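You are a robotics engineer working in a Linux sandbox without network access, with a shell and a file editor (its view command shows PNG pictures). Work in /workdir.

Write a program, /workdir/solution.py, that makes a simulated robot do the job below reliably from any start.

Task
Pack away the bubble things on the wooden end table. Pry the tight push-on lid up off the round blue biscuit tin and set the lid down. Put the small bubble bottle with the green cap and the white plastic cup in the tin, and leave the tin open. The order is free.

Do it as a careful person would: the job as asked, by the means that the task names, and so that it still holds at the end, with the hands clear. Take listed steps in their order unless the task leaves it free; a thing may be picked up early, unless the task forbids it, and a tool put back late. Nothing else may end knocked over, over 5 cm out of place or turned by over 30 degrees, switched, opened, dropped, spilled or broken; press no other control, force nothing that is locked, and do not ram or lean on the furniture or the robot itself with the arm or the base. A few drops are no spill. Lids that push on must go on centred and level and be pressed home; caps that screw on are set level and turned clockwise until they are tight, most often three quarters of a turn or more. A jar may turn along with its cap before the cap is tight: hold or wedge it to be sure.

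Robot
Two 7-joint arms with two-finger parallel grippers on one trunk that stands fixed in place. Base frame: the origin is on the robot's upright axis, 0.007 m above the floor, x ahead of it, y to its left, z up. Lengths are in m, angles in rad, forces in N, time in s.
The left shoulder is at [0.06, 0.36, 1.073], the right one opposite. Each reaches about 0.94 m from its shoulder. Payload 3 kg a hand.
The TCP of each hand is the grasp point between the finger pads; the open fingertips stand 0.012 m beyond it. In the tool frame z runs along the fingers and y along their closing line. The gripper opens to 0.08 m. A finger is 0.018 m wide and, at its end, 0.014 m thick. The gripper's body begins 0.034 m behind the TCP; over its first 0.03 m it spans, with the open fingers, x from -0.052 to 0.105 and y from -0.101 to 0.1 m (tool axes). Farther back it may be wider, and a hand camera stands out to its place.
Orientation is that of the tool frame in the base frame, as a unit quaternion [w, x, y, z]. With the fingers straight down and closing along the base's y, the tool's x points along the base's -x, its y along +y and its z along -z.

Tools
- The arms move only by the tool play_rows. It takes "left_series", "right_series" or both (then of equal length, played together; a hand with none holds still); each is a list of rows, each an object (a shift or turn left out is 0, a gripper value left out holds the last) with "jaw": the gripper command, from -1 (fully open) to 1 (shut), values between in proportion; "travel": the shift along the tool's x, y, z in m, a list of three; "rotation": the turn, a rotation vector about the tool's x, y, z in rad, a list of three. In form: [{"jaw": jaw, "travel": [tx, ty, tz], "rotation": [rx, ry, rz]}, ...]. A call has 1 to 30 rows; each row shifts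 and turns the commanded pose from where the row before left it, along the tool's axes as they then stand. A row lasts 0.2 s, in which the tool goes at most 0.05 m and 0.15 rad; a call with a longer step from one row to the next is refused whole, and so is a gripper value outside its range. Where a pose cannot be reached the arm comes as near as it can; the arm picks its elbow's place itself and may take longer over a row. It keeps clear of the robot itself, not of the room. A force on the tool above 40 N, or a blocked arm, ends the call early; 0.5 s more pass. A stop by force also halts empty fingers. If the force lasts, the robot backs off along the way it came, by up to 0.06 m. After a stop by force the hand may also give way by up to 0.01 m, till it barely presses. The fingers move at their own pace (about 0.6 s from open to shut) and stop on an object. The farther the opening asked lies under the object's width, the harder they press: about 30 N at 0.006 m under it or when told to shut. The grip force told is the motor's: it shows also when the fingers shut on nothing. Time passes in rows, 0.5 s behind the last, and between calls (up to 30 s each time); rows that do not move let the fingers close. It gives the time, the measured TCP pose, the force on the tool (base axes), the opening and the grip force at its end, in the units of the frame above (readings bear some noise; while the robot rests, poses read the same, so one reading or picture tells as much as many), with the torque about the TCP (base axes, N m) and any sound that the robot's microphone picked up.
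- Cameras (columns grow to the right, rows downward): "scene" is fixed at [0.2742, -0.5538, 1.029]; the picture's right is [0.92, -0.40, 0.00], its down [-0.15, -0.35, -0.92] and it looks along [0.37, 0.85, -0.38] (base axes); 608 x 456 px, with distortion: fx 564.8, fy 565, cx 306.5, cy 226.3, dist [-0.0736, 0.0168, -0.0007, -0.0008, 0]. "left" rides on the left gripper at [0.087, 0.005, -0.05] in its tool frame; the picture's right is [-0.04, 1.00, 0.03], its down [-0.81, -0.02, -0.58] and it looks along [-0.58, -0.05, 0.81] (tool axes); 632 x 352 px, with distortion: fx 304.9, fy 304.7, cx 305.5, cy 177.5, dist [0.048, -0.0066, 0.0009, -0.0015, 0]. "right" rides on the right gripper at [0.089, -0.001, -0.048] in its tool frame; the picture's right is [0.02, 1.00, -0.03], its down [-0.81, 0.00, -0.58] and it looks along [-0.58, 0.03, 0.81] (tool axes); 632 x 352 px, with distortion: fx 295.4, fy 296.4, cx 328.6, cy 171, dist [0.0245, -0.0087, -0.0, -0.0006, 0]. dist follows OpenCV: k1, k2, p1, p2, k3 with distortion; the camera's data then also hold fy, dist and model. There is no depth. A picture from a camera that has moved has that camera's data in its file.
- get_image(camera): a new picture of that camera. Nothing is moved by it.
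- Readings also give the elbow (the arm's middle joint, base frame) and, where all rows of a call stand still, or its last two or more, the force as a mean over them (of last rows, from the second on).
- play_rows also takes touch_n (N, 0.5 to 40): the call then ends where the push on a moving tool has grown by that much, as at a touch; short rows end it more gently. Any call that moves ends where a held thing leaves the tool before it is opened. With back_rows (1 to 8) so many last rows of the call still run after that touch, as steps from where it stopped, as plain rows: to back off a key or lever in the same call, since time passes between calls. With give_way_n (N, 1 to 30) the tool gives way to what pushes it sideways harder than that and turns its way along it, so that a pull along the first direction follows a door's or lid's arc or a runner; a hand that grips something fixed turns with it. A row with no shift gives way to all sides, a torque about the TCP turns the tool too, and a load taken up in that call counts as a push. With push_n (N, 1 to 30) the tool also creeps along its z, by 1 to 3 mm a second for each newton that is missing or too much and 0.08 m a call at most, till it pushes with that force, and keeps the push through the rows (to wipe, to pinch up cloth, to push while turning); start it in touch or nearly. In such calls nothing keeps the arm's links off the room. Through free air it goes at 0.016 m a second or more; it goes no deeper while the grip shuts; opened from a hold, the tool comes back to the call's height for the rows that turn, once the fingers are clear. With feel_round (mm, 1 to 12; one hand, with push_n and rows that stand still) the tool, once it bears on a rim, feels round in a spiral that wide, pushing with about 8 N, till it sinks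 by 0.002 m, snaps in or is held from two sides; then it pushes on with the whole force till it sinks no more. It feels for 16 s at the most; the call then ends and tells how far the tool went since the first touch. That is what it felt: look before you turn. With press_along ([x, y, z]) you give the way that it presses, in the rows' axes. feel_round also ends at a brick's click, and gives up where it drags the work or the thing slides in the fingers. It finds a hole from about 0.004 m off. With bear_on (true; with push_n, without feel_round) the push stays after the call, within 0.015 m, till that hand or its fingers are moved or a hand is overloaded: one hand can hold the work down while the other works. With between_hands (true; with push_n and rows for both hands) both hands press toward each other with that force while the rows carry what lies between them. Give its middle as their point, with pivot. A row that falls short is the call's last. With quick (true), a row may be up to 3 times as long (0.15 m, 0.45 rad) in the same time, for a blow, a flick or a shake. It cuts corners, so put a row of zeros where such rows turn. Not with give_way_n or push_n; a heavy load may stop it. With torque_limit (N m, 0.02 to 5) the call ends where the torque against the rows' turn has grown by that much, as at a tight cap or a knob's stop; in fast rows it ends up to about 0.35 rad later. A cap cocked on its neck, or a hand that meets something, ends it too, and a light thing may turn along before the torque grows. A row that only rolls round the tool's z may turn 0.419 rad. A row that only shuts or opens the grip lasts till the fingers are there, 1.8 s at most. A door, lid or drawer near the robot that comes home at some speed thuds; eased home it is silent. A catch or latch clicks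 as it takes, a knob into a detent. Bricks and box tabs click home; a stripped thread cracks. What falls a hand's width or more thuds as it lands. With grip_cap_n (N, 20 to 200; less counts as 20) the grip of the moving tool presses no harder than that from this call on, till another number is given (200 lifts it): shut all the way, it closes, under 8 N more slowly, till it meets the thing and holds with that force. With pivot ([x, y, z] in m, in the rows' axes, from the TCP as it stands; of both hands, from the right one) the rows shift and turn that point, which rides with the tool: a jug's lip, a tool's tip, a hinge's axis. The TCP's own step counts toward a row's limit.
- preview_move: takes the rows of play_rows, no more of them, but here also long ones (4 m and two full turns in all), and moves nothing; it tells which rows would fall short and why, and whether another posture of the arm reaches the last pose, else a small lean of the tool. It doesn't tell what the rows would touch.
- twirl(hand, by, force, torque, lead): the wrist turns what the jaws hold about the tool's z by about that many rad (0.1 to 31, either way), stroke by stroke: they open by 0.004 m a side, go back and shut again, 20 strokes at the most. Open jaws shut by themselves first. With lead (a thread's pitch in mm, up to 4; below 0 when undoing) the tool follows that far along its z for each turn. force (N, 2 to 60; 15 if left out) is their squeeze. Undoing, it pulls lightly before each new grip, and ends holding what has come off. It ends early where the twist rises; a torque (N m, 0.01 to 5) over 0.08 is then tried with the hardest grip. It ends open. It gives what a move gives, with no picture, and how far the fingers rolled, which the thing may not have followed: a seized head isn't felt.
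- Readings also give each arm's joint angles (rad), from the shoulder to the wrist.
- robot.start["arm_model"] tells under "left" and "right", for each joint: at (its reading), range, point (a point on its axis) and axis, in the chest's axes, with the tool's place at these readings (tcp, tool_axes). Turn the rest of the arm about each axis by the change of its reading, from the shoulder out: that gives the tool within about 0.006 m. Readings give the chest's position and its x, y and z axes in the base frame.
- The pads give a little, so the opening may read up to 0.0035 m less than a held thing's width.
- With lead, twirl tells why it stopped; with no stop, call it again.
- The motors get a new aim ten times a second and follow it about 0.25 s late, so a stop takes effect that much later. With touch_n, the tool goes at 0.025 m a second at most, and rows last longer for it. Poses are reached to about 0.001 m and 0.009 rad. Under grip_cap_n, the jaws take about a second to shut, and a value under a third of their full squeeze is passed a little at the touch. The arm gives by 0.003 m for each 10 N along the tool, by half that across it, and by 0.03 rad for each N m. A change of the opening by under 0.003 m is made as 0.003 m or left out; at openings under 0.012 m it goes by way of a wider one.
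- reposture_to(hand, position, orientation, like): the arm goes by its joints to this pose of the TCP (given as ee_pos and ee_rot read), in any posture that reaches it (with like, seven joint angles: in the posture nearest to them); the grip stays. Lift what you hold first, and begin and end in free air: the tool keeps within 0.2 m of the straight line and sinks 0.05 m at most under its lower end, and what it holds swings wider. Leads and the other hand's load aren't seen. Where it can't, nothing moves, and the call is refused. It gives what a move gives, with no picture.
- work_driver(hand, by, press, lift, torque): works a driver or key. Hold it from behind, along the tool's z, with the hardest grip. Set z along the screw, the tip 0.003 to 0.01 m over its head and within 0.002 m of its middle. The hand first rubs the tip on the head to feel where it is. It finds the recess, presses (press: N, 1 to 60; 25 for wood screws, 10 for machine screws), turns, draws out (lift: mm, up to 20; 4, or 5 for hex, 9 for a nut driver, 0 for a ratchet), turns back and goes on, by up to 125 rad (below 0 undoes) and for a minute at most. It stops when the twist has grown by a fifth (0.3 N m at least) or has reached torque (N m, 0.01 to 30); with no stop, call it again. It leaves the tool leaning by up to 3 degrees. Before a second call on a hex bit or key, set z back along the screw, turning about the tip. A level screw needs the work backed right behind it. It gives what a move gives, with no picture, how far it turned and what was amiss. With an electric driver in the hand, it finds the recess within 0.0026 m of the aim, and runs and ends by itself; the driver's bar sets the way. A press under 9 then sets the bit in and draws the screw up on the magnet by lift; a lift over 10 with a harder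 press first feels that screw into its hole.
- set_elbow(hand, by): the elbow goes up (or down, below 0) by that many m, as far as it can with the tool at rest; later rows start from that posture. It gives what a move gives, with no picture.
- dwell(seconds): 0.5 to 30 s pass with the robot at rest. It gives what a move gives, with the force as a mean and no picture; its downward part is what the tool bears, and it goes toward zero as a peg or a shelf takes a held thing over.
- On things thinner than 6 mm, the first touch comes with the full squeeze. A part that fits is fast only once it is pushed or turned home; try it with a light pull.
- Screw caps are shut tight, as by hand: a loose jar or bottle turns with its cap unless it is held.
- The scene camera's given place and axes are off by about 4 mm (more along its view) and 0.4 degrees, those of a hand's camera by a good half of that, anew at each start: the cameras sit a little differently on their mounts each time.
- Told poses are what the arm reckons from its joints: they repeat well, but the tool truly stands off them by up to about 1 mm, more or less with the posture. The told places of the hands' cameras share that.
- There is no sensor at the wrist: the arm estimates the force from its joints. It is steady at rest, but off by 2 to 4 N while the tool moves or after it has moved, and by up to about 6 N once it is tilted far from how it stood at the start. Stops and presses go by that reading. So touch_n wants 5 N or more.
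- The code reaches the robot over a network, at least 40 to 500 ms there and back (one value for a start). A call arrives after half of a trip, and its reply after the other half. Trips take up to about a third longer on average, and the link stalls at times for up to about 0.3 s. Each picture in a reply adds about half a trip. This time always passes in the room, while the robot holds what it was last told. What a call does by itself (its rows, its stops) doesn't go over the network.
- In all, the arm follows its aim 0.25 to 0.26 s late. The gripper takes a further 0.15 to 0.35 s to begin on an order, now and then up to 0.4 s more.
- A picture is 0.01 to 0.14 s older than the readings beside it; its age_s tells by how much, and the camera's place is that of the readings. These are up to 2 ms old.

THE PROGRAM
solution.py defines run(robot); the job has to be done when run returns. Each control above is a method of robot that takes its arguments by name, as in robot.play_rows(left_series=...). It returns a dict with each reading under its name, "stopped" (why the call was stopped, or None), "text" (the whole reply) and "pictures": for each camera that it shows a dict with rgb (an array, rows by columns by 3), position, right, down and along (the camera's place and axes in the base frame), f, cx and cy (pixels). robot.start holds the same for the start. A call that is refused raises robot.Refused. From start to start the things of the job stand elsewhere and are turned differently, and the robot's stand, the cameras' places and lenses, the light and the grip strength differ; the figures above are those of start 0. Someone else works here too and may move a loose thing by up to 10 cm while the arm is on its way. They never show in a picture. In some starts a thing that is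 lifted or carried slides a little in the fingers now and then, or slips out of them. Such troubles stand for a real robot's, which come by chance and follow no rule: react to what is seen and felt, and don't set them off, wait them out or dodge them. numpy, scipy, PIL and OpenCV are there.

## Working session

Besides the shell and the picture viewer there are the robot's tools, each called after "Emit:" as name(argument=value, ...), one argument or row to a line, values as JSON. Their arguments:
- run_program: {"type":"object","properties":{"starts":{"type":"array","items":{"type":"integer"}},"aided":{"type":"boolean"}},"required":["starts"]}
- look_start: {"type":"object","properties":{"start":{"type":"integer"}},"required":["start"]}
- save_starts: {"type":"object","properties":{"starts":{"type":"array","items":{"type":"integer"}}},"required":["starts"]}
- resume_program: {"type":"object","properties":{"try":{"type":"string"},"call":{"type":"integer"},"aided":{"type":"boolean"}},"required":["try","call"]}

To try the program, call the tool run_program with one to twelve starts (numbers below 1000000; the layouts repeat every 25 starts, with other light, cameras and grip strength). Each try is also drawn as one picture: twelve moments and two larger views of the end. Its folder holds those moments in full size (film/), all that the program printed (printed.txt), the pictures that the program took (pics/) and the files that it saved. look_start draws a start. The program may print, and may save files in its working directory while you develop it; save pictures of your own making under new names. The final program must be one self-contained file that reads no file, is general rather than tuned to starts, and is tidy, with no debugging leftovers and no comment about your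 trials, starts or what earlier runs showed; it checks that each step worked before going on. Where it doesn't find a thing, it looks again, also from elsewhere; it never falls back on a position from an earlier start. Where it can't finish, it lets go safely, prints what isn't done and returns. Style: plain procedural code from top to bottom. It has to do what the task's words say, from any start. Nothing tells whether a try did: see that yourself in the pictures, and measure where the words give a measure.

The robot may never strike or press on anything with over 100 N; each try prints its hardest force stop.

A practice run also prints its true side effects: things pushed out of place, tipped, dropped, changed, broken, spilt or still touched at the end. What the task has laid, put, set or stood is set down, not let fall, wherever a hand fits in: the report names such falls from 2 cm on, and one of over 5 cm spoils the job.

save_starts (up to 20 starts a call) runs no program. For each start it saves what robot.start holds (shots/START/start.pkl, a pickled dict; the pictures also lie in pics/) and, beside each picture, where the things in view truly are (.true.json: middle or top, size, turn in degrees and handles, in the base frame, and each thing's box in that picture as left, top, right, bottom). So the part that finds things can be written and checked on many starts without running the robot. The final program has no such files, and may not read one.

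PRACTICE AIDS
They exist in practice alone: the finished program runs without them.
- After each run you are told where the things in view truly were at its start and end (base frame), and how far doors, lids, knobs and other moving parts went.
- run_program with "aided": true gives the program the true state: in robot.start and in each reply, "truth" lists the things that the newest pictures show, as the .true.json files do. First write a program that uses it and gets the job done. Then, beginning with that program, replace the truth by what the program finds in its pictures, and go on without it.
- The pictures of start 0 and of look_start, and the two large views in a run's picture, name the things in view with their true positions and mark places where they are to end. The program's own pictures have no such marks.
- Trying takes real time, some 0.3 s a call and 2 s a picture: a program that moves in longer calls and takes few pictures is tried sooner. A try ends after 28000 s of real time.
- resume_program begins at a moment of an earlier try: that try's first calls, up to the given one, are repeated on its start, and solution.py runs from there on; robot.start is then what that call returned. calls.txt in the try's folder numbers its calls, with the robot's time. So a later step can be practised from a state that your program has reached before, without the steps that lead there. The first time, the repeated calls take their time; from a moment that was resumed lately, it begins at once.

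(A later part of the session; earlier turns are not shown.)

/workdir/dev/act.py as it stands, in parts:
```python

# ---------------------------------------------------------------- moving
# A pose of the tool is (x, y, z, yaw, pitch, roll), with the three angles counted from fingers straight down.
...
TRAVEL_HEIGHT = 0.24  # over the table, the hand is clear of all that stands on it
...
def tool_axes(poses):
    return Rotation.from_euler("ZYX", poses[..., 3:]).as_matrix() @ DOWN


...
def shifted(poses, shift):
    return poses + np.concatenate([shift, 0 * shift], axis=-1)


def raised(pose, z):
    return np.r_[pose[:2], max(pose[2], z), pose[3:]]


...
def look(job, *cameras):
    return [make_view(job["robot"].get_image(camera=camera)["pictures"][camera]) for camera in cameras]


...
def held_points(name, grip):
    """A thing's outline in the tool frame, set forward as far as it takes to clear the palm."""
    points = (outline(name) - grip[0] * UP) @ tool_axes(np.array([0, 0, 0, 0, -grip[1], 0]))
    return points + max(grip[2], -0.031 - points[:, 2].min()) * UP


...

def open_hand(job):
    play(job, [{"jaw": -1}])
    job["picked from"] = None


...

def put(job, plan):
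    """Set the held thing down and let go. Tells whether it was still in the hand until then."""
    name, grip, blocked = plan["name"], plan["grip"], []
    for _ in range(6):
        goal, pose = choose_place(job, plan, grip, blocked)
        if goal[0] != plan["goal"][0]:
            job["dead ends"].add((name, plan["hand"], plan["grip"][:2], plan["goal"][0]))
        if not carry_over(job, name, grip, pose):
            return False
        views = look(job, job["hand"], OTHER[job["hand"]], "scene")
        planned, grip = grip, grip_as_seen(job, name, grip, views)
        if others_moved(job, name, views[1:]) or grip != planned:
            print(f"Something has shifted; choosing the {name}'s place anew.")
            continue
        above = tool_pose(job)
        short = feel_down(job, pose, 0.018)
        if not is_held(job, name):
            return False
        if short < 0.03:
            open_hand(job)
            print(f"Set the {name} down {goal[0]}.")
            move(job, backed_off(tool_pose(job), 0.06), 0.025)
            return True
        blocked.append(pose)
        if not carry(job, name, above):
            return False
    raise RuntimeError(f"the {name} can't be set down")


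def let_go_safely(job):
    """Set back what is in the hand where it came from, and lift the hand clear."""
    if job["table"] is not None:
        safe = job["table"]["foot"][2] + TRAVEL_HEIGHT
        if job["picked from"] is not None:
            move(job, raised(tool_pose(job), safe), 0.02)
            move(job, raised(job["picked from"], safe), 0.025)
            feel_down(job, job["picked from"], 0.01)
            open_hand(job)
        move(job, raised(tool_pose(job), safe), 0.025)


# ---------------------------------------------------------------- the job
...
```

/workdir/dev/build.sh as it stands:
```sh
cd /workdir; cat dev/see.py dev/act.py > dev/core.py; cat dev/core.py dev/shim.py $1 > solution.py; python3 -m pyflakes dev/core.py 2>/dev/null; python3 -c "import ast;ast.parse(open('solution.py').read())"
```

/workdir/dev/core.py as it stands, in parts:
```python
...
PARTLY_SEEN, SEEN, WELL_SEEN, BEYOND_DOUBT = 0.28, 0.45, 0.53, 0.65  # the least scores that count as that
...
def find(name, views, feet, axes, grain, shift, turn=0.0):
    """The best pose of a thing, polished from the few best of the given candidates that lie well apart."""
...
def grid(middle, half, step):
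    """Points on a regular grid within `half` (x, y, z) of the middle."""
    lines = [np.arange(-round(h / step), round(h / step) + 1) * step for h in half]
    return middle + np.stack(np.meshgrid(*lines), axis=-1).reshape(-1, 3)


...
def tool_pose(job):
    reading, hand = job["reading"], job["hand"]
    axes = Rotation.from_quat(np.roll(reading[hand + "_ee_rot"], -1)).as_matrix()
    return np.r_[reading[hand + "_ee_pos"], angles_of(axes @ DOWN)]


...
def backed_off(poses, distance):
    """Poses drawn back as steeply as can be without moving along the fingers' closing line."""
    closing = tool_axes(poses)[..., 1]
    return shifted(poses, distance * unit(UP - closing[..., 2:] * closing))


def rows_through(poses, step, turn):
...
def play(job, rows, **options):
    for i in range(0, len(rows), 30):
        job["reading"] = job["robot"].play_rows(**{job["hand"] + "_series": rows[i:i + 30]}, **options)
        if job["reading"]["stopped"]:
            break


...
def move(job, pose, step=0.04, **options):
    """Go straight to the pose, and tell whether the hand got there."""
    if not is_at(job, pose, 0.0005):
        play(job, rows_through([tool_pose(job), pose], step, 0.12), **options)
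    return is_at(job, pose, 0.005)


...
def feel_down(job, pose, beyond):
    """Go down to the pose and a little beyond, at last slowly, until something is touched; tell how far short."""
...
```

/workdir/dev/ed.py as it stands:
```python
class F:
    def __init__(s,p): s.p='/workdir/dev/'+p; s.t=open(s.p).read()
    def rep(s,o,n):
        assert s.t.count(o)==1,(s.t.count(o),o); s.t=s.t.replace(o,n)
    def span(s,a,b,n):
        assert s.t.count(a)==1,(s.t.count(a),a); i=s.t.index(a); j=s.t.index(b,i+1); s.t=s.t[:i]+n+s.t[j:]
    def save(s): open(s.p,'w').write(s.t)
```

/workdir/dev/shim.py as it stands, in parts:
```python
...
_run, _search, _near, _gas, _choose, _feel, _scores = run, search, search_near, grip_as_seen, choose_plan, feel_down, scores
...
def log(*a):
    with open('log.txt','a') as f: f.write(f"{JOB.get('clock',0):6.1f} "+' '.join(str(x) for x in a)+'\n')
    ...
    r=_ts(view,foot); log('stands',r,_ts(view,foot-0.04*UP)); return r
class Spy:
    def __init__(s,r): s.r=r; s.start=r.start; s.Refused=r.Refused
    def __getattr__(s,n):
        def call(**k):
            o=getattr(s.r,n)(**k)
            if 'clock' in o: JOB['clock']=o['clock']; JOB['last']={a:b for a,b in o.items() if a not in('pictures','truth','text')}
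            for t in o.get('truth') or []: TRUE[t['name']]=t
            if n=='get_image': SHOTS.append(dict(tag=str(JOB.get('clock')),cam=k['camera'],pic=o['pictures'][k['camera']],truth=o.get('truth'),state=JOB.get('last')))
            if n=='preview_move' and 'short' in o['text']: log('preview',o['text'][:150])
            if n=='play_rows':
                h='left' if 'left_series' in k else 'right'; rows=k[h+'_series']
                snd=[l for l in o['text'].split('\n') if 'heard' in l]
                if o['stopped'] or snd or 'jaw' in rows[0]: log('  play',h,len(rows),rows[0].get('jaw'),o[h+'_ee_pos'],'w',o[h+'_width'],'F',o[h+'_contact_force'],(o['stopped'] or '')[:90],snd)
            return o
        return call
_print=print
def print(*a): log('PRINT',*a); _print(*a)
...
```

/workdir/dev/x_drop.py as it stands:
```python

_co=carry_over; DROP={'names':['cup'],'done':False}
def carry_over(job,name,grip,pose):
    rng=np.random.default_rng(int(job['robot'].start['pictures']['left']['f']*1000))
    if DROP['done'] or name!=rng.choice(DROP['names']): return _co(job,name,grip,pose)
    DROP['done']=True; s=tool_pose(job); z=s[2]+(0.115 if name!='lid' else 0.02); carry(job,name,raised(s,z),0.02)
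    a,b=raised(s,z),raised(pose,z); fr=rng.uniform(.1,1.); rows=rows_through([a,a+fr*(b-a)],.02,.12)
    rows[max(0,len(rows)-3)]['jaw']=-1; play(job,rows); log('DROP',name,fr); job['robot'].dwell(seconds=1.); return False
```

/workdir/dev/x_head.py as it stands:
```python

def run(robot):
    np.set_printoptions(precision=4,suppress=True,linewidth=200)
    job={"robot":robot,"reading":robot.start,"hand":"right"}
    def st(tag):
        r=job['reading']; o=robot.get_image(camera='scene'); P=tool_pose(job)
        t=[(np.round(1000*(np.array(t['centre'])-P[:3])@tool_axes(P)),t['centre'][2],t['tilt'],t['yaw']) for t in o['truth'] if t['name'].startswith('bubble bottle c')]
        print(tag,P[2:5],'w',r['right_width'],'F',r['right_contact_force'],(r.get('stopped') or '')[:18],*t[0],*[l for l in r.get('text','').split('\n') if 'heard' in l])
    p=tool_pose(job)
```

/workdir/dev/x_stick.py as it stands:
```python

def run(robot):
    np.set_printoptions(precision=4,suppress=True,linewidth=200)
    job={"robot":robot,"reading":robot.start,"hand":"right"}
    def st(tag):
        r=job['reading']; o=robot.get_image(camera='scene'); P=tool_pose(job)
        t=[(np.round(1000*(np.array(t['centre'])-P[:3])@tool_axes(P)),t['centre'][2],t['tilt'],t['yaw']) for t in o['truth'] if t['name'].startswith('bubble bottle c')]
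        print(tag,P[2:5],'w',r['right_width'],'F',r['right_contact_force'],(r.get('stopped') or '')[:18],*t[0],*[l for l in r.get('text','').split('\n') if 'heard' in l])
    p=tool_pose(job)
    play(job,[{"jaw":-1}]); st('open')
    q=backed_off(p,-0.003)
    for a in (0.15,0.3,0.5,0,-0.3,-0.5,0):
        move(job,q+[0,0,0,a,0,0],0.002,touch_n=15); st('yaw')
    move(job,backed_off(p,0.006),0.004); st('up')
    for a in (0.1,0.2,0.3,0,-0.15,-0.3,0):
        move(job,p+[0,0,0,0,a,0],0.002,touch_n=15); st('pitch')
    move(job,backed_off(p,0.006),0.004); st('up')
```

Emit:
resume_program(
  try="016_start1008",
  call=93,
  aided=true,
)

```text
start 1008: the program ran to its end; ended at 145 s after 34 calls; force stops 0; side effects: none; picture: runs/020_start1008/film.png
truly, at the start (base frame, m): biscuit tin middle [0.58, 0.114, 0.572], turned -45.0 degrees; bubble bottle middle [0.698, 0.017, 0.597], turned 161.0 degrees; plastic cup middle [0.701, -0.118, 0.575], turned 31.0 degrees; lid middle [0.58, 0.114, 0.617], turned -45.0 degrees; bubble bottle cap middle [0.698, 0.017, 0.657], turned 161.0 degrees
truly, at the end (base frame, m): biscuit tin middle [0.58, 0.116, 0.572], turned -45.0 degrees; bubble bottle middle [0.636, 0.102, 0.601], turned 173.0 degrees; plastic cup middle [0.547, 0.091, 0.579], turned 40.0 degrees; bubble bottle cap middle [0.636, 0.102, 0.661], turned 173.0 degrees; lid middle [0.789, 0.171, 0.546], turned -55.0 degrees; end table middle [0.619, 0.083, 0.264], turned -38.0 degrees
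open [ 0.6646  0.7004 -0.0005] w 0.08 F [-0.6, 1.4, 0.1]  [  3. -20.   3.] 0.662 1 171.0
yaw [0.6644 0.8468 0.0043] w 0.08 F [0.3, 0.4, 4.9]  [  3. -19.   3.] 0.662 1 179.0
yaw [ 0.6641  0.9989 -0.0057] w 0.08 F [-1.6, -1.4, 7.8]  [  3. -19.   2.] 0.662 1 -172.0
yaw [ 0.6643  1.1982 -0.0004] w 0.08 F [-0.9, 0.2, 10.2]  [  3. -19.   2.] 0.662 1 -161.0
yaw [ 0.6646  0.7105 -0.0068] w 0.08 F [1.3, 1.3, 14.8]  [  2. -20.   3.] 0.662 1 172.0
yaw [0.664  0.4046 0.002 ] w 0.08 F [2.1, 1.3, 16.7]  [  2. -20.   2.] 0.662 0 154.0
yaw [0.664  0.2003 0.0008] w 0.08 F [3.3, -0.9, 23.2]  [  3. -19.   3.] 0.661 0 142.0
yaw [0.6639 0.6897 0.001 ] w 0.08 F [-4.4, -2.5, 26.1]  [  3. -20.   2.] 0.662 1 170.0
up [0.6649 0.696  0.0031] w 0.08 F [-3.4, -2.0, 17.1]  [  2. -19.   3.] 0.662 1 171.0
pitch [0.665  0.7094 0.0784] w 0.08 F [0.9, 0.9, 16.2]  [  3. -19.   3.] 0.662 3 171.0
pitch [0.6542 0.7075 0.1877] w 0.08 F [0.4, -0.7, -1.3]  [  1. -19.  -7.] 0.661 0 173.0
pitch [0.6594 0.7038 0.2248] w 0.08 F [-0.5, 0.7, 0.0]  [ -4. -18.  -3.] 0.661 0 173.0
pitch [ 0.6657  0.7023 -0.0044] w 0.08 F [0.9, 0.3, -0.4]  [  4. -17.   5.] 0.661 0 173.0
pitch [ 0.6642  0.7006 -0.146 ] w 0.08 F [0.4, -0.3, 0.7]  [  5. -18.   3.] 0.661 0 173.0
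pitch [ 0.6656  0.701  -0.3068] w 0.08 F [0.7, -0.4, 0.4]  [  6. -17.   3.] 0.661 0 173.0
pitch [0.6646 0.7004 0.0044] w 0.08 F [-0.1, 0.4, 0.8]  [  5. -17.   4.] 0.661 0 173.0
up [ 0.6702  0.7005 -0.001 ] w 0.08 F [0.2, 1.9, -0.5]  [  4. -17.   9.] 0.661 0 173.0
```

```bash
cd /workdir && cat dev/x_head.py - > dev/x_stick.py <<'E'
    play(job,[{"jaw":-1}]); st('open')
    robot.get_image(camera='right')
    move(job,backed_off(p,0.015),0.025); st('up')
    robot.get_image(camera='right')
    q=backed_off(p,-0.001)
    feel_down(job,p,0.004); st('feel')
    for a in (0.2,-0.2,0):
        play(job,rows_through([tool_pose(job),q+[0,0,0,0,a,0]],0.01,0.05)); st('pitch')
    move(job,backed_off(p,0.015),0.025); st('up')
    robot.get_image(camera='right')
E
cat dev/core.py dev/x_stick.py > solution.py
```

```text
(no output)
```

Emit:
resume_program(
  try="016_start1008",
  call=93,
  aided=true,
)

```text
start 1008: the program ran to its end; ended at 135 s after 17 calls; force stops 0; side effects: none; picture: runs/021_start1008/film.png
truly, at the start (base frame, m): biscuit tin middle [0.58, 0.114, 0.572], turned -45.0 degrees; bubble bottle middle [0.698, 0.017, 0.597], turned 161.0 degrees; plastic cup middle [0.701, -0.118, 0.575], turned 31.0 degrees; lid middle [0.58, 0.114, 0.617], turned -45.0 degrees; bubble bottle cap middle [0.698, 0.017, 0.657], turned 161.0 degrees
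truly, at the end (base frame, m): biscuit tin middle [0.58, 0.116, 0.572], turned -45.0 degrees; bubble bottle middle [0.633, 0.108, 0.601], turned 170.0 degrees; plastic cup middle [0.547, 0.09, 0.579], turned 40.0 degrees; bubble bottle cap middle [0.633, 0.108, 0.661], turned 170.0 degrees; lid middle [0.789, 0.171, 0.546], turned -55.0 degrees; end table middle [0.619, 0.083, 0.264], turned -38.0 degrees
open [ 0.6646  0.7004 -0.0005] w 0.08 F [-0.6, 1.4, 0.1]  [  3. -20.   3.] 0.662 1 171.0
up [0.6777 0.7004 0.0007] w 0.08 F [1.2, 1.8, -2.4]  [  3. -19.   2.] 0.676 1 171.0
feel [0.6644 0.7004 0.0002] w 0.08 F [-1.1, 1.4, 2.0]  [  3. -20.   3.] 0.662 1 171.0
pitch [0.665  0.6983 0.1788] w 0.08 F [0.2, 1.0, 4.0]  [  3. -19.   2.] 0.664 11 170.0
pitch [ 0.6622  0.6969 -0.1894] w 0.08 F [0.1, 0.1, 3.3]  [  3. -18.  -1.] 0.663 17 172.0
pitch [ 0.6638  0.7042 -0.0056] w 0.08 F [-0.9, 0.4, 1.5]  [  3. -18.  -0.] 0.664 9 172.0
up [0.6796 0.696  0.0027] w 0.08 F [-2.1, 1.1, 0.1]  [  3. -10.  19.] 0.661 0 170.0
```

```bash
cd /workdir && cat dev/x_head.py - > dev/x_stick.py <<'E'
    play(job,[{"jaw":-1}]); st('open')
    move(job,backed_off(p,0.02),0.025); st('up')
    feel_down(job,p,0.004); st('feel')
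    q=backed_off(p,-0.005); rock=np.array([0,0,0,0,.15,0])
    play(job,rows_through([tool_pose(job),q,q+rock],0.002,0.04)); st('pitch')
    play(job,rows_through([q+rock,q-rock],0.002,0.04)); st('pitch')
    play(job,rows_through([q-rock,q,p],0.002,0.04)); st('pitch')
    move(job,backed_off(p,0.02),0.025); st('up')
    robot.get_image(camera='right')
E
cat dev/core.py dev/x_stick.py > solution.py
```

```text
(no output)
```

Emit:
resume_program(
  try="016_start1008",
  call=93,
  aided=true,
)

```text
start 1008: the program ran to its end; ended at 136 s after 15 calls; force stops 0; side effects: bubble bottle/cap is still touched; picture: runs/022_start1008/film.png
truly, at the start (base frame, m): biscuit tin middle [0.58, 0.114, 0.572], turned -45.0 degrees; bubble bottle middle [0.698, 0.017, 0.597], turned 161.0 degrees; plastic cup middle [0.701, -0.118, 0.575], turned 31.0 degrees; lid middle [0.58, 0.114, 0.617], turned -45.0 degrees; bubble bottle cap middle [0.698, 0.017, 0.657], turned 161.0 degrees
truly, at the end (base frame, m): biscuit tin middle [0.58, 0.116, 0.572], turned -45.0 degrees; bubble bottle middle [0.64, 0.098, 0.601], turned 171.0 degrees; plastic cup middle [0.547, 0.091, 0.579], turned 40.0 degrees; bubble bottle cap middle [0.64, 0.097, 0.661], turned 171.0 degrees; lid middle [0.789, 0.171, 0.546], turned -55.0 degrees; end table middle [0.619, 0.083, 0.264], turned -38.0 degrees
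open [ 0.6646  0.7004 -0.0005] w 0.08 F [-0.6, 1.4, 0.1]  [  3. -20.   3.] 0.662 1 171.0
up [0.6834 0.7004 0.0007] w 0.08 F [0.6, 0.8, -2.2]  [  2. -20.   2.] 0.681 1 171.0
feel [0.6645 0.7004 0.0002] w 0.08 F [-0.7, 1.1, 2.6]  [  3. -20.   3.] 0.662 1 171.0
pitch [0.6649 0.7011 0.1276] w 0.08 F [1.5, 1.1, 12.2]  [  3. -19.   2.] 0.663 7 171.0
pitch [ 0.6645  0.6944 -0.1473] w 0.08 F [0.0, -1.2, 11.8]  [  2. -19.   0.] 0.664 11 171.0
pitch [ 0.6628  0.7023 -0.0063] w 0.08 F [-1.0, 1.0, 0.6]  [  3. -19.  -1.] 0.664 12 171.0
up [0.6851 0.7004 0.0014] w 0.08 F [0.5, 0.3, 0.9]  [  4. -22.  24.] 0.661 0 171.0
```

```bash
cd /workdir && python3 - <<'E'
import sys; sys.path.insert(0,'dev')
from ed import F
a=F('act.py')
a.rep('''def put(job, plan):
''','''def clings(job, name, grip, pose):
    """Raise the opened hand a little from the pose, and tell whether its camera shows the thing coming along."""
    x, _, z = tool_axes(pose).T
    foot, axis = pose[:3] + tool_axes(pose) @ held_points(name, grip)[0], -np.sin(grip[1]) * x - np.cos(grip[1]) * z
    thing = find(name, look(job, job["hand"]), grid(foot, (0.03, 0.03, 0), 0.004), axis, 0.005, 0.002)
    move(job, backed_off(pose, 0.014))
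    feet = thing["foot"] + np.outer([0, 1], tool_pose(job)[:3] - pose[:3])
    stays, follows = scores(name, look(job, job["hand"]), feet, axis, 0.002)[0]
    return follows > max(SEEN, stays + 0.1)


def release(job, name, grip):
    """Open the hand and draw it back. If the thing clings to a finger, press it down and rock the hand free."""
    pose = tool_pose(job)
    open_hand(job)
    for angle in (0.15, 0.2, 0.25, 0.3, 0.3):
        if not clings(job, name, grip, pose):
            move(job, backed_off(pose, 0.06), 0.025)
            return
        print(f"The {name} clings to a finger; rocking it free.")
        low, rock = backed_off(pose, -0.005), np.array([0, 0, 0, 0, angle, 0])
        play(job, rows_through([tool_pose(job), low, low + rock, low - rock, low, pose], 0.002, 0.04))
    raise RuntimeError(f"the {name} won't come off the finger")


def put(job, plan):
''')
a.rep('''            open_hand(job)
            print(f"Set the {name} down {goal[0]}.")
            move(job, backed_off(tool_pose(job), 0.06), 0.025)
''','''            release(job, name, grip)
            print(f"Set the {name} down {goal[0]}.")
''')
a.span('def let_go_safely(job):','# -------','''def let_go_safely(job):
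    """Set what is in the hand back where it came from, and lift the hand clear."""
    if job["picked from"] is not None:
        above = raised(job["picked from"], job["table"]["foot"][2] + TRAVEL_HEIGHT)
        move(job, raised(tool_pose(job), above[2]), 0.02)
        move(job, above, 0.025)
        feel_down(job, job["picked from"], 0.01)
        open_hand(job)
        move(job, above, 0.025)


''')
a.save()
s=F('shim.py')
s.rep('class Spy:','''_cl=clings
def clings(job,name,grip,pose):
    global scores
    def sc(n,v,f,a,g):
        r=_scores(n,v,f,a,g)
        if len(f)==2: log('CLING',n,r[0],'off',np.round(1000*(f[0]-pose[:3])@tool_axes(pose)))
        return r
    scores=sc
    try: return _cl(job,name,grip,pose)
    finally: scores=_scores
class Spy:''')
s.save()
E
cat dev/x_head.py - > dev/x_stick.py <<'E'
    release(job,'bottle',(0.128,0.0,0.0)); st('released'); _print(open('log.txt').read())
E
bash dev/build.sh dev/x_stick.py
```

```text
(no output)
```

Emit:
resume_program(
  try="016_start1008",
  call=93,
  aided=true,
)

```text
start 1008: the program ran to its end; ended at 126 s after 6 calls; force stops 0; side effects: bubble bottle/cap is still touched; bubble bottle does not stay where it was left; bubble bottle/cap does not stay where it was left; picture: runs/023_start1008/film.png
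truly, at the start (base frame, m): biscuit tin middle [0.58, 0.114, 0.572], turned -45.0 degrees; bubble bottle middle [0.698, 0.017, 0.597], turned 161.0 degrees; plastic cup middle [0.701, -0.118, 0.575], turned 31.0 degrees; lid middle [0.58, 0.114, 0.617], turned -45.0 degrees; bubble bottle cap middle [0.698, 0.017, 0.657], turned 161.0 degrees
truly, at the end (base frame, m): biscuit tin middle [0.58, 0.116, 0.572], turned -45.0 degrees; bubble bottle middle [0.638, 0.103, 0.663], turned 171.0 degrees; plastic cup middle [0.547, 0.09, 0.579], turned 40.0 degrees; bubble bottle cap middle [0.639, 0.102, 0.723], turned 171.0 degrees; lid middle [0.789, 0.171, 0.546], turned -55.0 degrees; end table middle [0.619, 0.083, 0.264], turned -38.0 degrees
released [0.7261 0.7004 0.0007] w 0.08 F [-0.9, -0.2, -3.0]  [  2. -19.   3.] 0.723 1 171.0
   0.0 CLING bottle [0.4132 0.4422] off [ -3. -19. 133.]
   0.0 PRINT released [0.7261 0.7004 0.0007] w 0.08 F [-0.9, -0.2, -3.0]  [  2. -19.   3.] 0.723 1 171.0
```

```bash
cd /workdir/runs/023_start1008; ls pics | grep png; python3 - <<'E'
from PIL import Image; import glob
fs=sorted(glob.glob('pics/*right.png'))[-2:]
im=Image.new('RGB',(1264,352))
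for i,f in enumerate(fs): im.paste(Image.open(f).convert('RGB'),(632*(i%2),352*(i//2)))
im.save('/workdir/dev/z.png')
E
```

```text
115_right.png
117_right.png
119_scene.png
```

View /workdir/dev/z.png

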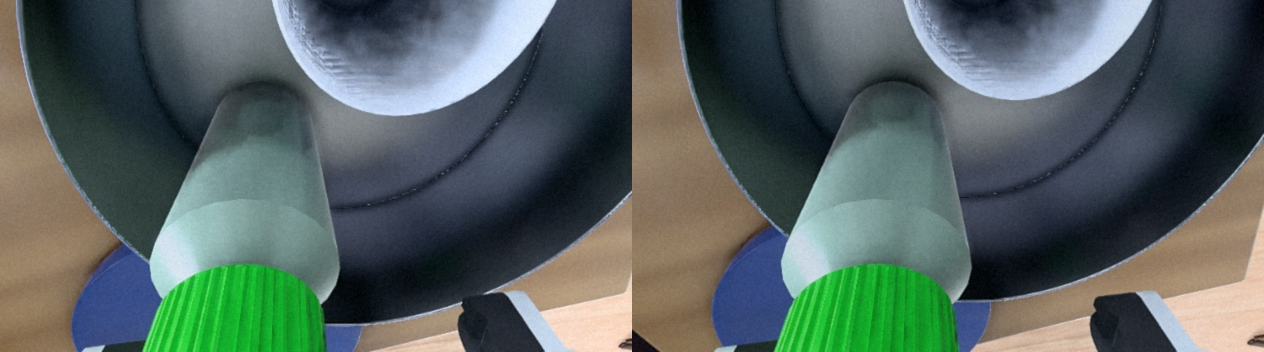

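```bash
cd /workdir && python3 - <<'E'
import sys; sys.path.insert(0,'dev')
from ed import F
a=F('act.py')
a.span('def clings(job, name, grip, pose):','def release(','''def clings(job, name, grip, pose):
    """Whether the thing has gone aside with one of the opened fingers, and also follows a small step of the hand."""
    x, y, z = tool_axes(pose).T
    foot, axis = pose[:3] + tool_axes(pose) @ held_points(name, grip)[0], -np.sin(grip[1]) * x - np.cos(grip[1]) * z
    seen = find(name, look(job, job["hand"]), foot + np.outer(np.linspace(-0.03, 0.03, 31), y), axis, 0.005, 0.002)
    aside = (seen["foot"] - foot) @ y
    if seen["score"] < PARTLY_SEEN or abs(aside) < 0.006:
        return False
    move(job, shifted(backed_off(pose, 0.006), 0.006 * np.sign(aside) * y))
    feet = seen["foot"] + np.outer([0, 1], tool_pose(job)[:3] - pose[:3])
    stays, follows = scores(name, look(job, job["hand"]), feet, axis, 0.002)[0]
    return follows > max(PARTLY_SEEN, stays + 0.1)


''')
a.save()
s=F('shim.py')
s.span('_cl=clings','class Spy','''_cl=clings; _find=find
def clings(job,name,grip,pose):
    global scores, find
    def sc(n,v,f,a,g):
        r=_scores(n,v,f,a,g)
        if len(f)==2: log('CLING2',n,r[0])
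        return r
    def fi(*a):
        r=_find(*a); log('CLING',name,'%.2f'%r['score'],'off',np.round(1000*(r['foot']-pose[:3])@tool_axes(pose))); return r
    scores=sc; find=fi
    try: return _cl(job,name,grip,pose)
    finally: scores=_scores; find=_find
''')
s.save()
E
bash dev/build.sh dev/x_stick.py
```

```text
(no output)
```

Emit:
resume_program(
  try="016_start1008",
  call=93,
  aided=true,
)

```text
start 1008: the program ran to its end; ended at 142 s after 15 calls; force stops 0; side effects: none; picture: runs/024_start1008/film.png
truly, at the start (base frame, m): biscuit tin middle [0.58, 0.114, 0.572], turned -45.0 degrees; bubble bottle middle [0.698, 0.017, 0.597], turned 161.0 degrees; plastic cup middle [0.701, -0.118, 0.575], turned 31.0 degrees; lid middle [0.58, 0.114, 0.617], turned -45.0 degrees; bubble bottle cap middle [0.698, 0.017, 0.657], turned 161.0 degrees
truly, at the end (base frame, m): biscuit tin middle [0.58, 0.116, 0.572], turned -45.0 degrees; bubble bottle middle [0.631, 0.111, 0.601], turned 170.0 degrees; plastic cup middle [0.547, 0.091, 0.579], turned 40.0 degrees; bubble bottle cap middle [0.631, 0.111, 0.661], turned 170.0 degrees; lid middle [0.789, 0.171, 0.546], turned -55.0 degrees; end table middle [0.619, 0.083, 0.264], turned -38.0 degrees
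The bottle clings to a finger; rocking it free.
The bottle clings to a finger; rocking it free.
released [0.7242 0.7023 0.0051] w 0.08 F [-1.3, -0.7, -0.2]  [ 2. -7. 63.] 0.661 0 170.0
   0.0 CLING bottle 0.46 off [ -2. -19. 133.]
   0.0 CLING2 bottle [0.1554 0.4398]
   0.0 PRINT The bottle clings to a finger; rocking it free.
   0.0 CLING bottle 0.48 off [ -4. -19. 132.]
   0.0 CLING2 bottle [0.1144 0.4143]
   0.0 PRINT The bottle clings to a finger; rocking it free.
   0.0 CLING bottle 0.48 off [ -3.  -7. 134.]
   0.0 CLING2 bottle [0.5593 0.0398]
   0.0 PRINT released [0.7242 0.7023 0.0051] w 0.08 F [-1.3, -0.7, -0.2]  [ 2. -7. 63.] 0.661 0 170.0
```

```bash
cd /workdir && sed -i 's/for angle in (0.15, 0.2, 0.25, 0.3, 0.3):/for angle in (0.2, 0.2, 0.25, 0.25, 0.3, 0.3):/' dev/act.py && sed -i "s/DROP={'names':\['cup'\]/DROP={'names':['lid']/" dev/x_drop.py && bash dev/build.sh dev/x_drop.py
```

```text
(no output)
```

Emit:
run_program(
  starts=[500,501,502,503,504,507,509,512],
  aided=true,
)

```text
start 500: the program ran to its end; ended at 191 s after 112 calls; force stops 0; side effects: none; picture: runs/025_start500/film.png
truly, at the start (base frame, m): biscuit tin middle [0.641, 0.21, 0.565], turned -40.0 degrees; bubble bottle middle [0.579, 0.061, 0.591], turned -77.0 degrees; plastic cup middle [0.65, -0.053, 0.568], turned -81.0 degrees; bubble bottle cap middle [0.579, 0.061, 0.651], turned -77.0 degrees; lid middle [0.641, 0.21, 0.611], turned -40.0 degrees
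truly, at the end (base frame, m): biscuit tin middle [0.641, 0.209, 0.565], turned -40.0 degrees; bubble bottle middle [0.599, 0.191, 0.595], turned -67.0 degrees; plastic cup middle [0.68, 0.194, 0.572], turned 1.0 degrees; bubble bottle cap middle [0.599, 0.191, 0.655], turned -67.0 degrees
The lid has slipped out of the fingers; looking for it.
Set the lid down on the table.
Set the cup down in the tin.
Set the bottle down in the tin.
Done: the lid lies on the table, and the cup and the bottle stand in the open tin.

start 501: the program ran to its end; ended at 155 s after 115 calls; force stops 0; side effects: none; picture: runs/025_start501/film.png
truly, at the start (base frame, m): biscuit tin middle [0.618, 0.15, 0.581], turned -49.0 degrees; bubble bottle middle [0.69, -0.025, 0.607], turned -136.0 degrees; plastic cup middle [0.636, -0.137, 0.584], turned -59.0 degrees; bubble bottle cap middle [0.69, -0.025, 0.667], turned -136.0 degrees; lid middle [0.618, 0.15, 0.627], turned -49.0 degrees
truly, at the end (base frame, m): biscuit tin middle [0.617, 0.146, 0.581], turned -49.0 degrees; bubble bottle middle [0.571, 0.163, 0.611], turned -126.0 degrees; plastic cup middle [0.652, 0.131, 0.588], turned -8.0 degrees; bubble bottle cap middle [0.571, 0.163, 0.671], turned -126.0 degrees
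The lid has slipped out of the fingers; looking for it.
Set the lid down on the table.
Set the cup down in the tin.
Set the bottle down in the tin.
Done: the lid lies on the table, and the cup and the bottle stand in the open tin.

start 502: the program ran to its end; ended at 139 s after 113 calls; force stops 0; side effects: none; picture: runs/025_start502/film.png
truly, at the start (base frame, m): biscuit tin middle [0.604, 0.137, 0.575], turned -44.0 degrees; bubble bottle middle [0.554, -0.023, 0.6], turned 172.0 degrees; plastic cup middle [0.645, -0.119, 0.578], turned -94.0 degrees; lid middle [0.604, 0.137, 0.62], turned -44.0 degrees; bubble bottle cap middle [0.554, -0.023, 0.66], turned 172.0 degrees
truly, at the end (base frame, m): biscuit tin middle [0.605, 0.139, 0.575], turned -44.0 degrees; bubble bottle middle [0.558, 0.152, 0.604], turned -168.0 degrees; plastic cup middle [0.642, 0.12, 0.582], turned -104.0 degrees; bubble bottle cap middle [0.558, 0.152, 0.664], turned -168.0 degrees
truly, parts that move: recliner sofa door side release lever turns from 0 (shut) to 35 (open) degrees: -0 at the start, -0 to -0 on the way, -0 at the end
The lid has slipped out of the fingers; looking for it.
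Set the lid down on the table.
Set the cup down in the tin.
Set the bottle down in the tin.
Done: the lid lies on the table, and the cup and the bottle stand in the open tin.

start 503: the program ran to its end; ended at 156 s after 113 calls; force stops 0; side effects: none; picture: runs/025_start503/film.png
truly, at the start (base frame, m): biscuit tin middle [0.575, 0.19, 0.569], turned -41.0 degrees; bubble bottle middle [0.784, 0.047, 0.595], turned 103.0 degrees; plastic cup middle [0.634, -0.075, 0.572], turned -145.0 degrees; lid middle [0.575, 0.19, 0.615], turned -41.0 degrees; bubble bottle cap middle [0.784, 0.047, 0.655], turned 103.0 degrees
truly, at the end (base frame, m): biscuit tin middle [0.575, 0.192, 0.569], turned -41.0 degrees; bubble bottle middle [0.53, 0.205, 0.599], turned 103.0 degrees; plastic cup middle [0.613, 0.175, 0.576], turned -124.0 degrees; bubble bottle cap middle [0.53, 0.205, 0.659], turned 103.0 degrees
truly, parts that move: recliner sofa door side release lever turns from 0 (shut) to 35 (open) degrees: -0 at the start, -0 to -0 on the way, -0 at the end
The lid has slipped out of the fingers; looking for it.
Set the lid down on the table.
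Set the cup down in the tin.
Set the bottle down in the tin.
Done: the lid lies on the table, and the cup and the bottle stand in the open tin.

start 504: the program ran to its end; ended at 42 s after 35 calls; force stops 0; side effects: none; picture: runs/025_start504/film.png
truly, at the start (base frame, m): biscuit tin middle [0.615, 0.166, 0.565], turned -47.0 degrees; bubble bottle middle [0.66, 0.006, 0.591], turned -106.0 degrees; plastic cup middle [0.585, -0.028, 0.568], turned 50.0 degrees; bubble bottle cap middle [0.66, 0.006, 0.651], turned -106.0 degrees; lid middle [0.615, 0.166, 0.611], turned -47.0 degrees
truly, at the end (base frame, m): biscuit tin middle [0.614, 0.164, 0.565], turned -46.0 degrees; bubble bottle middle [0.66, 0.006, 0.591], turned -106.0 degrees; plastic cup middle [0.585, -0.028, 0.568], turned 50.0 degrees; lid middle [0.478, 0.099, 0.586], turned -64.0 degrees; bubble bottle cap middle [0.66, 0.006, 0.651], turned -106.0 degrees
The lid has slipped out of the fingers; looking for it.
Not done: the lid hasn't been set down on the table.
Not done: the cup hasn't been set down in the tin.
Not done: the bottle hasn't been set down in the tin.

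start 507: the program ran to its end; ended at 151 s after 116 calls; force stops 0; side effects: none; picture: runs/025_start507/film.png
truly, at the start (base frame, m): biscuit tin middle [0.636, 0.202, 0.568], turned -39.0 degrees; bubble bottle middle [0.803, 0.285, 0.594], turned -102.0 degrees; plastic cup middle [0.729, -0.097, 0.571], turned -160.0 degrees; lid middle [0.636, 0.202, 0.614], turned -39.0 degrees; bubble bottle cap middle [0.803, 0.285, 0.654], turned -102.0 degrees
truly, at the end (base frame, m): biscuit tin middle [0.638, 0.204, 0.568], turned -40.0 degrees; bubble bottle middle [0.67, 0.234, 0.598], turned -102.0 degrees; plastic cup middle [0.606, 0.18, 0.575], turned -90.0 degrees; bubble bottle cap middle [0.67, 0.234, 0.658], turned -102.0 degrees
truly, parts that move: recliner sofa door side release lever turns from 0 (shut) to 35 (open) degrees: -0 at the start, -0 to -0 on the way, -0 at the end
The lid has slipped out of the fingers; looking for it.
Set the lid down on the table.
Set the cup down in the tin.
Set the bottle down in the tin.
Done: the lid lies on the table, and the cup and the bottle stand in the open tin.

start 509: the program ran to its end; ended at 351 s after 265 calls; force stops 0; side effects: plastic cup broken; picture: runs/025_start509/film.png
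truly, at the start (base frame, m): biscuit tin middle [0.535, -0.349, 0.566], turned -90.0 degrees; bubble bottle middle [0.7, -0.509, 0.592], turned -100.0 degrees; plastic cup middle [0.578, -0.506, 0.569], turned -138.0 degrees; lid middle [0.535, -0.349, 0.612], turned -90.0 degrees; bubble bottle cap middle [0.7, -0.509, 0.652], turned -100.0 degrees
truly, at the end (base frame, m): biscuit tin middle [0.534, -0.351, 0.566], turned -90.0 degrees; bubble bottle middle [0.567, -0.365, 0.596], turned -90.0 degrees; plastic cup middle [0.559, -0.503, 0.552], turned -123.0 degrees; bubble bottle cap middle [0.567, -0.365, 0.656], turned -90.0 degrees; lid middle [0.377, -0.506, 0.54], turned -50.0 degrees
truly, parts that move: recliner sofa door side release lever turns from 0 (shut) to 35 (open) degrees: -0 at the start, -0 to -0 on the way, -0 at the end
The lid has slipped out of the fingers; looking for it.
Set the lid down on the table.
Set the bottle down in the tin.
No hold on the cup; looking again.
No hold on the cup; looking again.
No hold on the cup; looking again.
No hold on the cup; looking again.
No hold on the cup; looking again.
No hold on the cup; looking again.
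No hold on the cup; looking again.
No hold on the cup; looking again.
No hold on the cup; looking again.
No hold on the cup; looking again.
No hold on the cup; looking again.
Not done: the cup hasn't been set down in the tin.

start 512: the program ran to its end; ended at 177 s after 130 calls; force stops 0; side effects: none; picture: runs/025_start512/film.png
truly, at the start (base frame, m): biscuit tin middle [0.572, 0.192, 0.575], turned -40.0 degrees; bubble bottle middle [0.728, 0.149, 0.6], turned 56.0 degrees; plastic cup middle [0.706, 0.003, 0.578], turned -11.0 degrees; lid middle [0.572, 0.192, 0.62], turned -40.0 degrees; bubble bottle cap middle [0.728, 0.149, 0.66], turned 56.0 degrees
truly, at the end (base frame, m): biscuit tin middle [0.573, 0.193, 0.575], turned -40.0 degrees; bubble bottle middle [0.528, 0.2, 0.604], turned 56.0 degrees; plastic cup middle [0.612, 0.171, 0.582], turned -51.0 degrees; bubble bottle cap middle [0.528, 0.2, 0.664], turned 56.0 degrees
The lid has slipped out of the fingers; looking for it.
Something has shifted; choosing the lid's place anew.
Set the lid down on the table.
Set the cup down in the tin.
Set the bottle down in the tin.
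Done: the lid lies on the table, and the cup and the bottle stand in the open tin.
```

```bash
cd /workdir; grep -h CLING runs/025*/log.txt | cut -c8- | sort | tr '\n' ';'; echo; for s in 500 501 502 503 504 507 509 512; do echo $s; grep -A12 DROP runs/025_start$s/log.txt | grep 'DROP\|search . lid\|PLAN' | cut -c1-220; done; echo; grep -n 'cup' runs/025_start509/log.txt | cut -c1-220 | sed -n 1,22p; grep 'play' runs/025_start509/log.txt | tail -5 | cut -c1-200
```

```text
CLING bottle 0.41 off [ -4.  -2. 137.];CLING bottle 0.53 off [ 15.   1. 132.];CLING bottle 0.56 off [ -2.  -0. 130.];CLING bottle 0.57 off [ -2.  -1. 130.];CLING bottle 0.60 off [ -3.  -0. 131.];CLING bottle 0.72 off [ -1.  -1. 130.];CLING bottle 0.75 off [  4.  -0. 144.];CLING cup 0.32 off [11.  0. 82.];CLING cup 0.44 off [11.  2. 69.];CLING cup 0.49 off [10. -0. 76.];CLING cup 0.49 off [10. -1. 76.];CLING cup 0.58 off [ 9.  0. 79.];CLING cup 0.60 off [10. -1. 78.];CLING lid 0.17 off [-0. 27. 33.];CLING lid 0.27 off [ 9.  1. 38.];CLING lid 0.30 off [ 0. -2. 31.];CLING lid 0.38 off [ 6.  1. 34.];CLING lid 0.39 off [ 6.  0. 30.];CLING lid 0.41 off [ 8. -1. 31.];CLING lid 0.42 off [-5. -2. 35.];
500
  39.5 DROP lid 0.4198163574240489
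  47.5 search 3 lid [0.65  0.263 0.6  ] ax [-0.002  0.207  0.978] score 0.83 total 2.13 ERR [ 3.2 -0.6 -2.2] tilt 11 1.2s
  47.5 PLAN ['lid', 'cup', 'bottle'] ('lid', 'the table', '1.0', 'left', -12, 0.0, '[ 0.65   0.27   0.63  -1.561  0.001 -0.   ]', '0.010', '[0.658 0.418 0.554 0.175 0.209 0.   ]', '0.009') table [0.686 0.18  0.523] 0.76 
501
  32.2 DROP lid 0.6806842279438752
  38.8 search 3 lid [0.644 0.254 0.597] ax [0.195 0.553 0.81 ] score 0.79 total 2.12 ERR [ 0.6 -3.7  0.8] tilt 34 1.1s
  38.8 PLAN ['lid', 'cup', 'bottle'] ('lid', 'the table', '1.0', 'left', 0, 0.0, '[0.65  0.272 0.622 1.231 0.626 0.   ]', '0.020', '[ 0.661  0.352  0.571  0.175 -0.     0.   ]', '0.010') table [0.654 0.114 0.54 ] 0.71 0.
502
  29.6 DROP lid 0.317663730068322
  35.7 search 3 lid [0.719 0.194 0.586] ax [0.455 0.219 0.863] score 0.83 total 2.29 ERR [-7.  -1.5  4.3] tilt 29 1.2s
  35.7 PLAN ['lid', 'cup', 'bottle'] ('lid', 'the table', '1.0', 'left', 12, 0.0, '[ 0.733  0.201  0.613 -0.081  0.251 -0.264]', '0.020', '[ 0.807  0.191  0.566 -0.524 -0.209  0.   ]', '0.015') table [0.639 0.1   0.535] 
503
  33.2 DROP lid 0.8676829676877401
  40.4 search 3 lid [0.722 0.241 0.572] ax [0.439 0.19  0.878] score 0.88 total 2.51 ERR [-0.1 -2.7 -2.2] tilt 27 1.2s
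  40.4 PLAN ['lid', 'cup', 'bottle'] ('lid', 'the table', '1.0', 'left', 12, 0.0, '[ 0.736  0.247  0.599 -0.116  0.225 -0.248]', '0.020', '[ 0.787  0.256  0.56  -0.349 -0.209  0.   ]', '0.017') table [0.619 0.158 0.529] 
504
  34.7 DROP lid 0.7546294633165613
  41.4 search 3 lid [0.485 0.099 0.567] ax [-0.444 -0.198  0.874] score 0.86 total 2.48 ERR [ 0.2 -3.1 -4.7] tilt 28 1.3s
  41.4 PLAN ['lid', 'cup', 'bottle'] None table [0.652 0.13  0.523] 0.76 0.1s
507
  28.5 DROP lid 0.34490027161164816
  34.5 search 3 lid [0.644 0.248 0.596] ax [0.01  0.147 0.989] score 0.79 total 2.08 ERR [  4.7   0.4 -10.2] tilt 10 1.3s
  34.5 PLAN ['lid', 'cup', 'bottle'] ('lid', 'the table', '1.0', 'left', 0, 0.0, '[ 0.644  0.253  0.627 -1.642 -0.148  0.   ]', '0.012', '[ 0.654  0.412  0.557  0.349 -0.     0.   ]', '0.009') table [0.682 0.174 0.526] 0
509
  31.7 DROP lid 0.47329685407277233
  37.9 search 3 lid [ 0.412 -0.414  0.575] ax [-0.441 -0.213  0.872] score 0.83 total 2.42 ERR [ 0.9 -0.2  2. ] tilt 29 1.1s
  37.9 PLAN ['lid', 'cup', 'bottle'] ('lid', 'the table', '1.0', 'right', 12, 0.0, '[ 0.398 -0.42   0.602 -1.998  0.187  0.326]', '0.019', '[ 0.378 -0.51   0.555 -1.047 -0.209 -0.   ]', '0.017') table [ 0.539 -0.398  0.5
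512
  39.3 DROP lid 0.11513402709328624
  46.1 search 3 lid [0.56  0.186 0.604] ax [0. 0. 1.] score 0.69 total 1.71 ERR [ 5.3  1.1 -9.7] tilt 8 0.4s
  46.1 PLAN ['lid', 'cup', 'bottle'] ('lid', 'the table', '1.0', 'left', 0, 0.0, '[ 0.56   0.186  0.635 -0.349  0.     0.   ]', '0.020', '[ 0.588  0.398  0.564  0.349 -0.     0.   ]', '0.012') table [0.609 0.167 0.533] 0

4:   8.5 search 3 cup [ 0.577 -0.505  0.525] ax [0. 0. 1.] score 0.82 total 1.95 ERR [-0.7  0.5  1.4] tilt 0 0.3s
5:   8.5 PLAN ['lid', 'cup', 'bottle'] ('lid', 'the table', '1.0', 'right', 0, 0.0, '[ 0.533 -0.35   0.627  0.    -0.     0.   ]', '0.020', '[ 0.42  -0.538  0.556 -0.524  0.     0.   ]', '0.019') table [ 0.539 -0.398  0.
19:  37.9 search 3 cup [ 0.597 -0.522  0.548] ax [-0.94   0.322  0.114] score 0.77 total 1.99 ERR [-2.7  3.2  0.8] tilt 84 0.8s
20:  37.9 PLAN ['lid', 'cup', 'bottle'] ('lid', 'the table', '1.0', 'right', 12, 0.0, '[ 0.398 -0.42   0.602 -1.998  0.187  0.326]', '0.019', '[ 0.378 -0.51   0.555 -1.047 -0.209 -0.   ]', '0.017') table [ 0.539 -0.398  
30:  62.8 near 2 cup [ 0.595 -0.52   0.548] ax [-0.932  0.343  0.116] score 0.67 total 1.34 ERR [-4.2  6.7  0.9] tilt 84
39:  81.0 search 3 cup [ 0.599 -0.525  0.548] ax [-0.932  0.343  0.114] score 0.77 total 2.00 ERR [0.1 1.1 0.8] tilt 84 0.9s
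40:  81.0 PLAN ['cup', 'bottle'] ('bottle', 'the tin', '1.0', 'right', 0, 0.0, '[ 0.696 -0.506  0.652 -0.175  0.     0.   ]', '0.020', '[ 0.573 -0.366  0.656  0.    -0.     0.   ]', '0.020') table [ 0.539 -0.398  0.524] 
49: 101.9 near 2 cup [ 0.595 -0.52   0.548] ax [-0.932  0.344  0.118] score 0.69 total 1.39 ERR [-4.1  6.2  1. ] tilt 84
58: 117.8 search 3 cup [ 0.596 -0.524  0.548] ax [-0.935  0.336  0.114] score 0.76 total 1.94 ERR [-2.6  2.5  0.8] tilt 84 0.8s
59: 117.8 PLAN ['cup'] ('cup', 'the table', '0.1', 'right', -120, 0.008, '[ 0.584 -0.519  0.556 -0.345  0.638 -0.   ]', '0.014', '[ 0.586 -0.558  0.556 -0.     0.634 -0.   ]', '0.010') table [ 0.539 -0.398  0.524] 0.77 0
60: 125.0 near 1 cup [ 0.601 -0.53   0.548] ax [-0.942  0.316  0.114] score 0.96 total 0.96 ERR [ 1.5 -4.5  0.8] tilt 84
61: 126.2 near 1 cup [ 0.601 -0.53   0.548] ax [-0.941  0.318  0.113] score 0.96 total 0.96 ERR [ 1.5 -4.3  0.8] tilt 84
63: 130.6 near 1 cup [ 0.596 -0.527  0.548] ax [-0.944  0.311  0.112] score 0.73 total 0.73 ERR [-3.5 -2.3  0.7] tilt 84
66: 134.0 PRINT No hold on the cup; looking again.
70: 139.8 search 3 cup [ 0.603 -0.517  0.548] ax [-0.885  0.453  0.112] score 0.79 total 1.87 ERR [0.5 0.8 0.7] tilt 84 0.8s
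71: 139.8 PLAN ['cup'] ('cup', 'the table', '0.1', 'right', -105, 0.0, '[ 0.587 -0.508  0.55  -0.473  0.374 -0.   ]', '0.011', '[ 0.581 -0.558  0.55  -0.     0.372 -0.   ]', '0.010') table [ 0.539 -0.398  0.524] 0.77 0.7
72: 146.9 near 1 cup [ 0.605 -0.519  0.548] ax [-0.91   0.4    0.107] score 0.86 total 0.86 ERR [ 0.9 -4.4  0.5] tilt 84
73: 148.1 near 1 cup [ 0.605 -0.519  0.548] ax [-0.912  0.398  0.105] score 0.88 total 0.88 ERR [ 1.3 -4.2  0.4] tilt 84
75: 152.5 near 1 cup [ 0.605 -0.518  0.548] ax [-0.91   0.401  0.103] score 0.63 total 0.63 ERR [ 0.9 -3.3  0.4] tilt 84
78: 155.8 PRINT No hold on the cup; looking again.
82: 161.8 search 3 cup [ 0.601 -0.518  0.548] ax [-0.872  0.476  0.117] score 0.79 total 1.90 ERR [0.3 1.1 1. ] tilt 84 0.9s
83: 161.8 PLAN ['cup'] ('cup', 'the table', '0.1', 'right', -105, 0.0, '[ 0.586 -0.51   0.55  -0.5    0.379 -0.   ]', '0.011', '[ 0.581 -0.558  0.55  -0.     0.372 -0.   ]', '0.010') table [ 0.539 -0.398  0.524] 0.77 0.8
 241.6   play right 1 -1 [0.5877, -0.5156, 0.5493] w 0.0798 F [0.5, 0.5, 1.2]  []
 263.0   play right 1 1 [0.5879, -0.5195, 0.558] w 0.0456 F [0.3, 1.1, 5.1]  []
 264.2   play right 1 -1 [0.588, -0.5194, 0.5573] w 0.0802 F [1.7, 0.6, 2.0]  []
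 304.3   play right 1 1 [0.5843, -0.5192, 0.5499] w 0.0456 F [0.5, 1.5, 1.3]  []
 305.6   play right 1 -1 [0.5843, -0.5192, 0.5499] w 0.0802 F [0.1, 1.4, 1.5]  []
```

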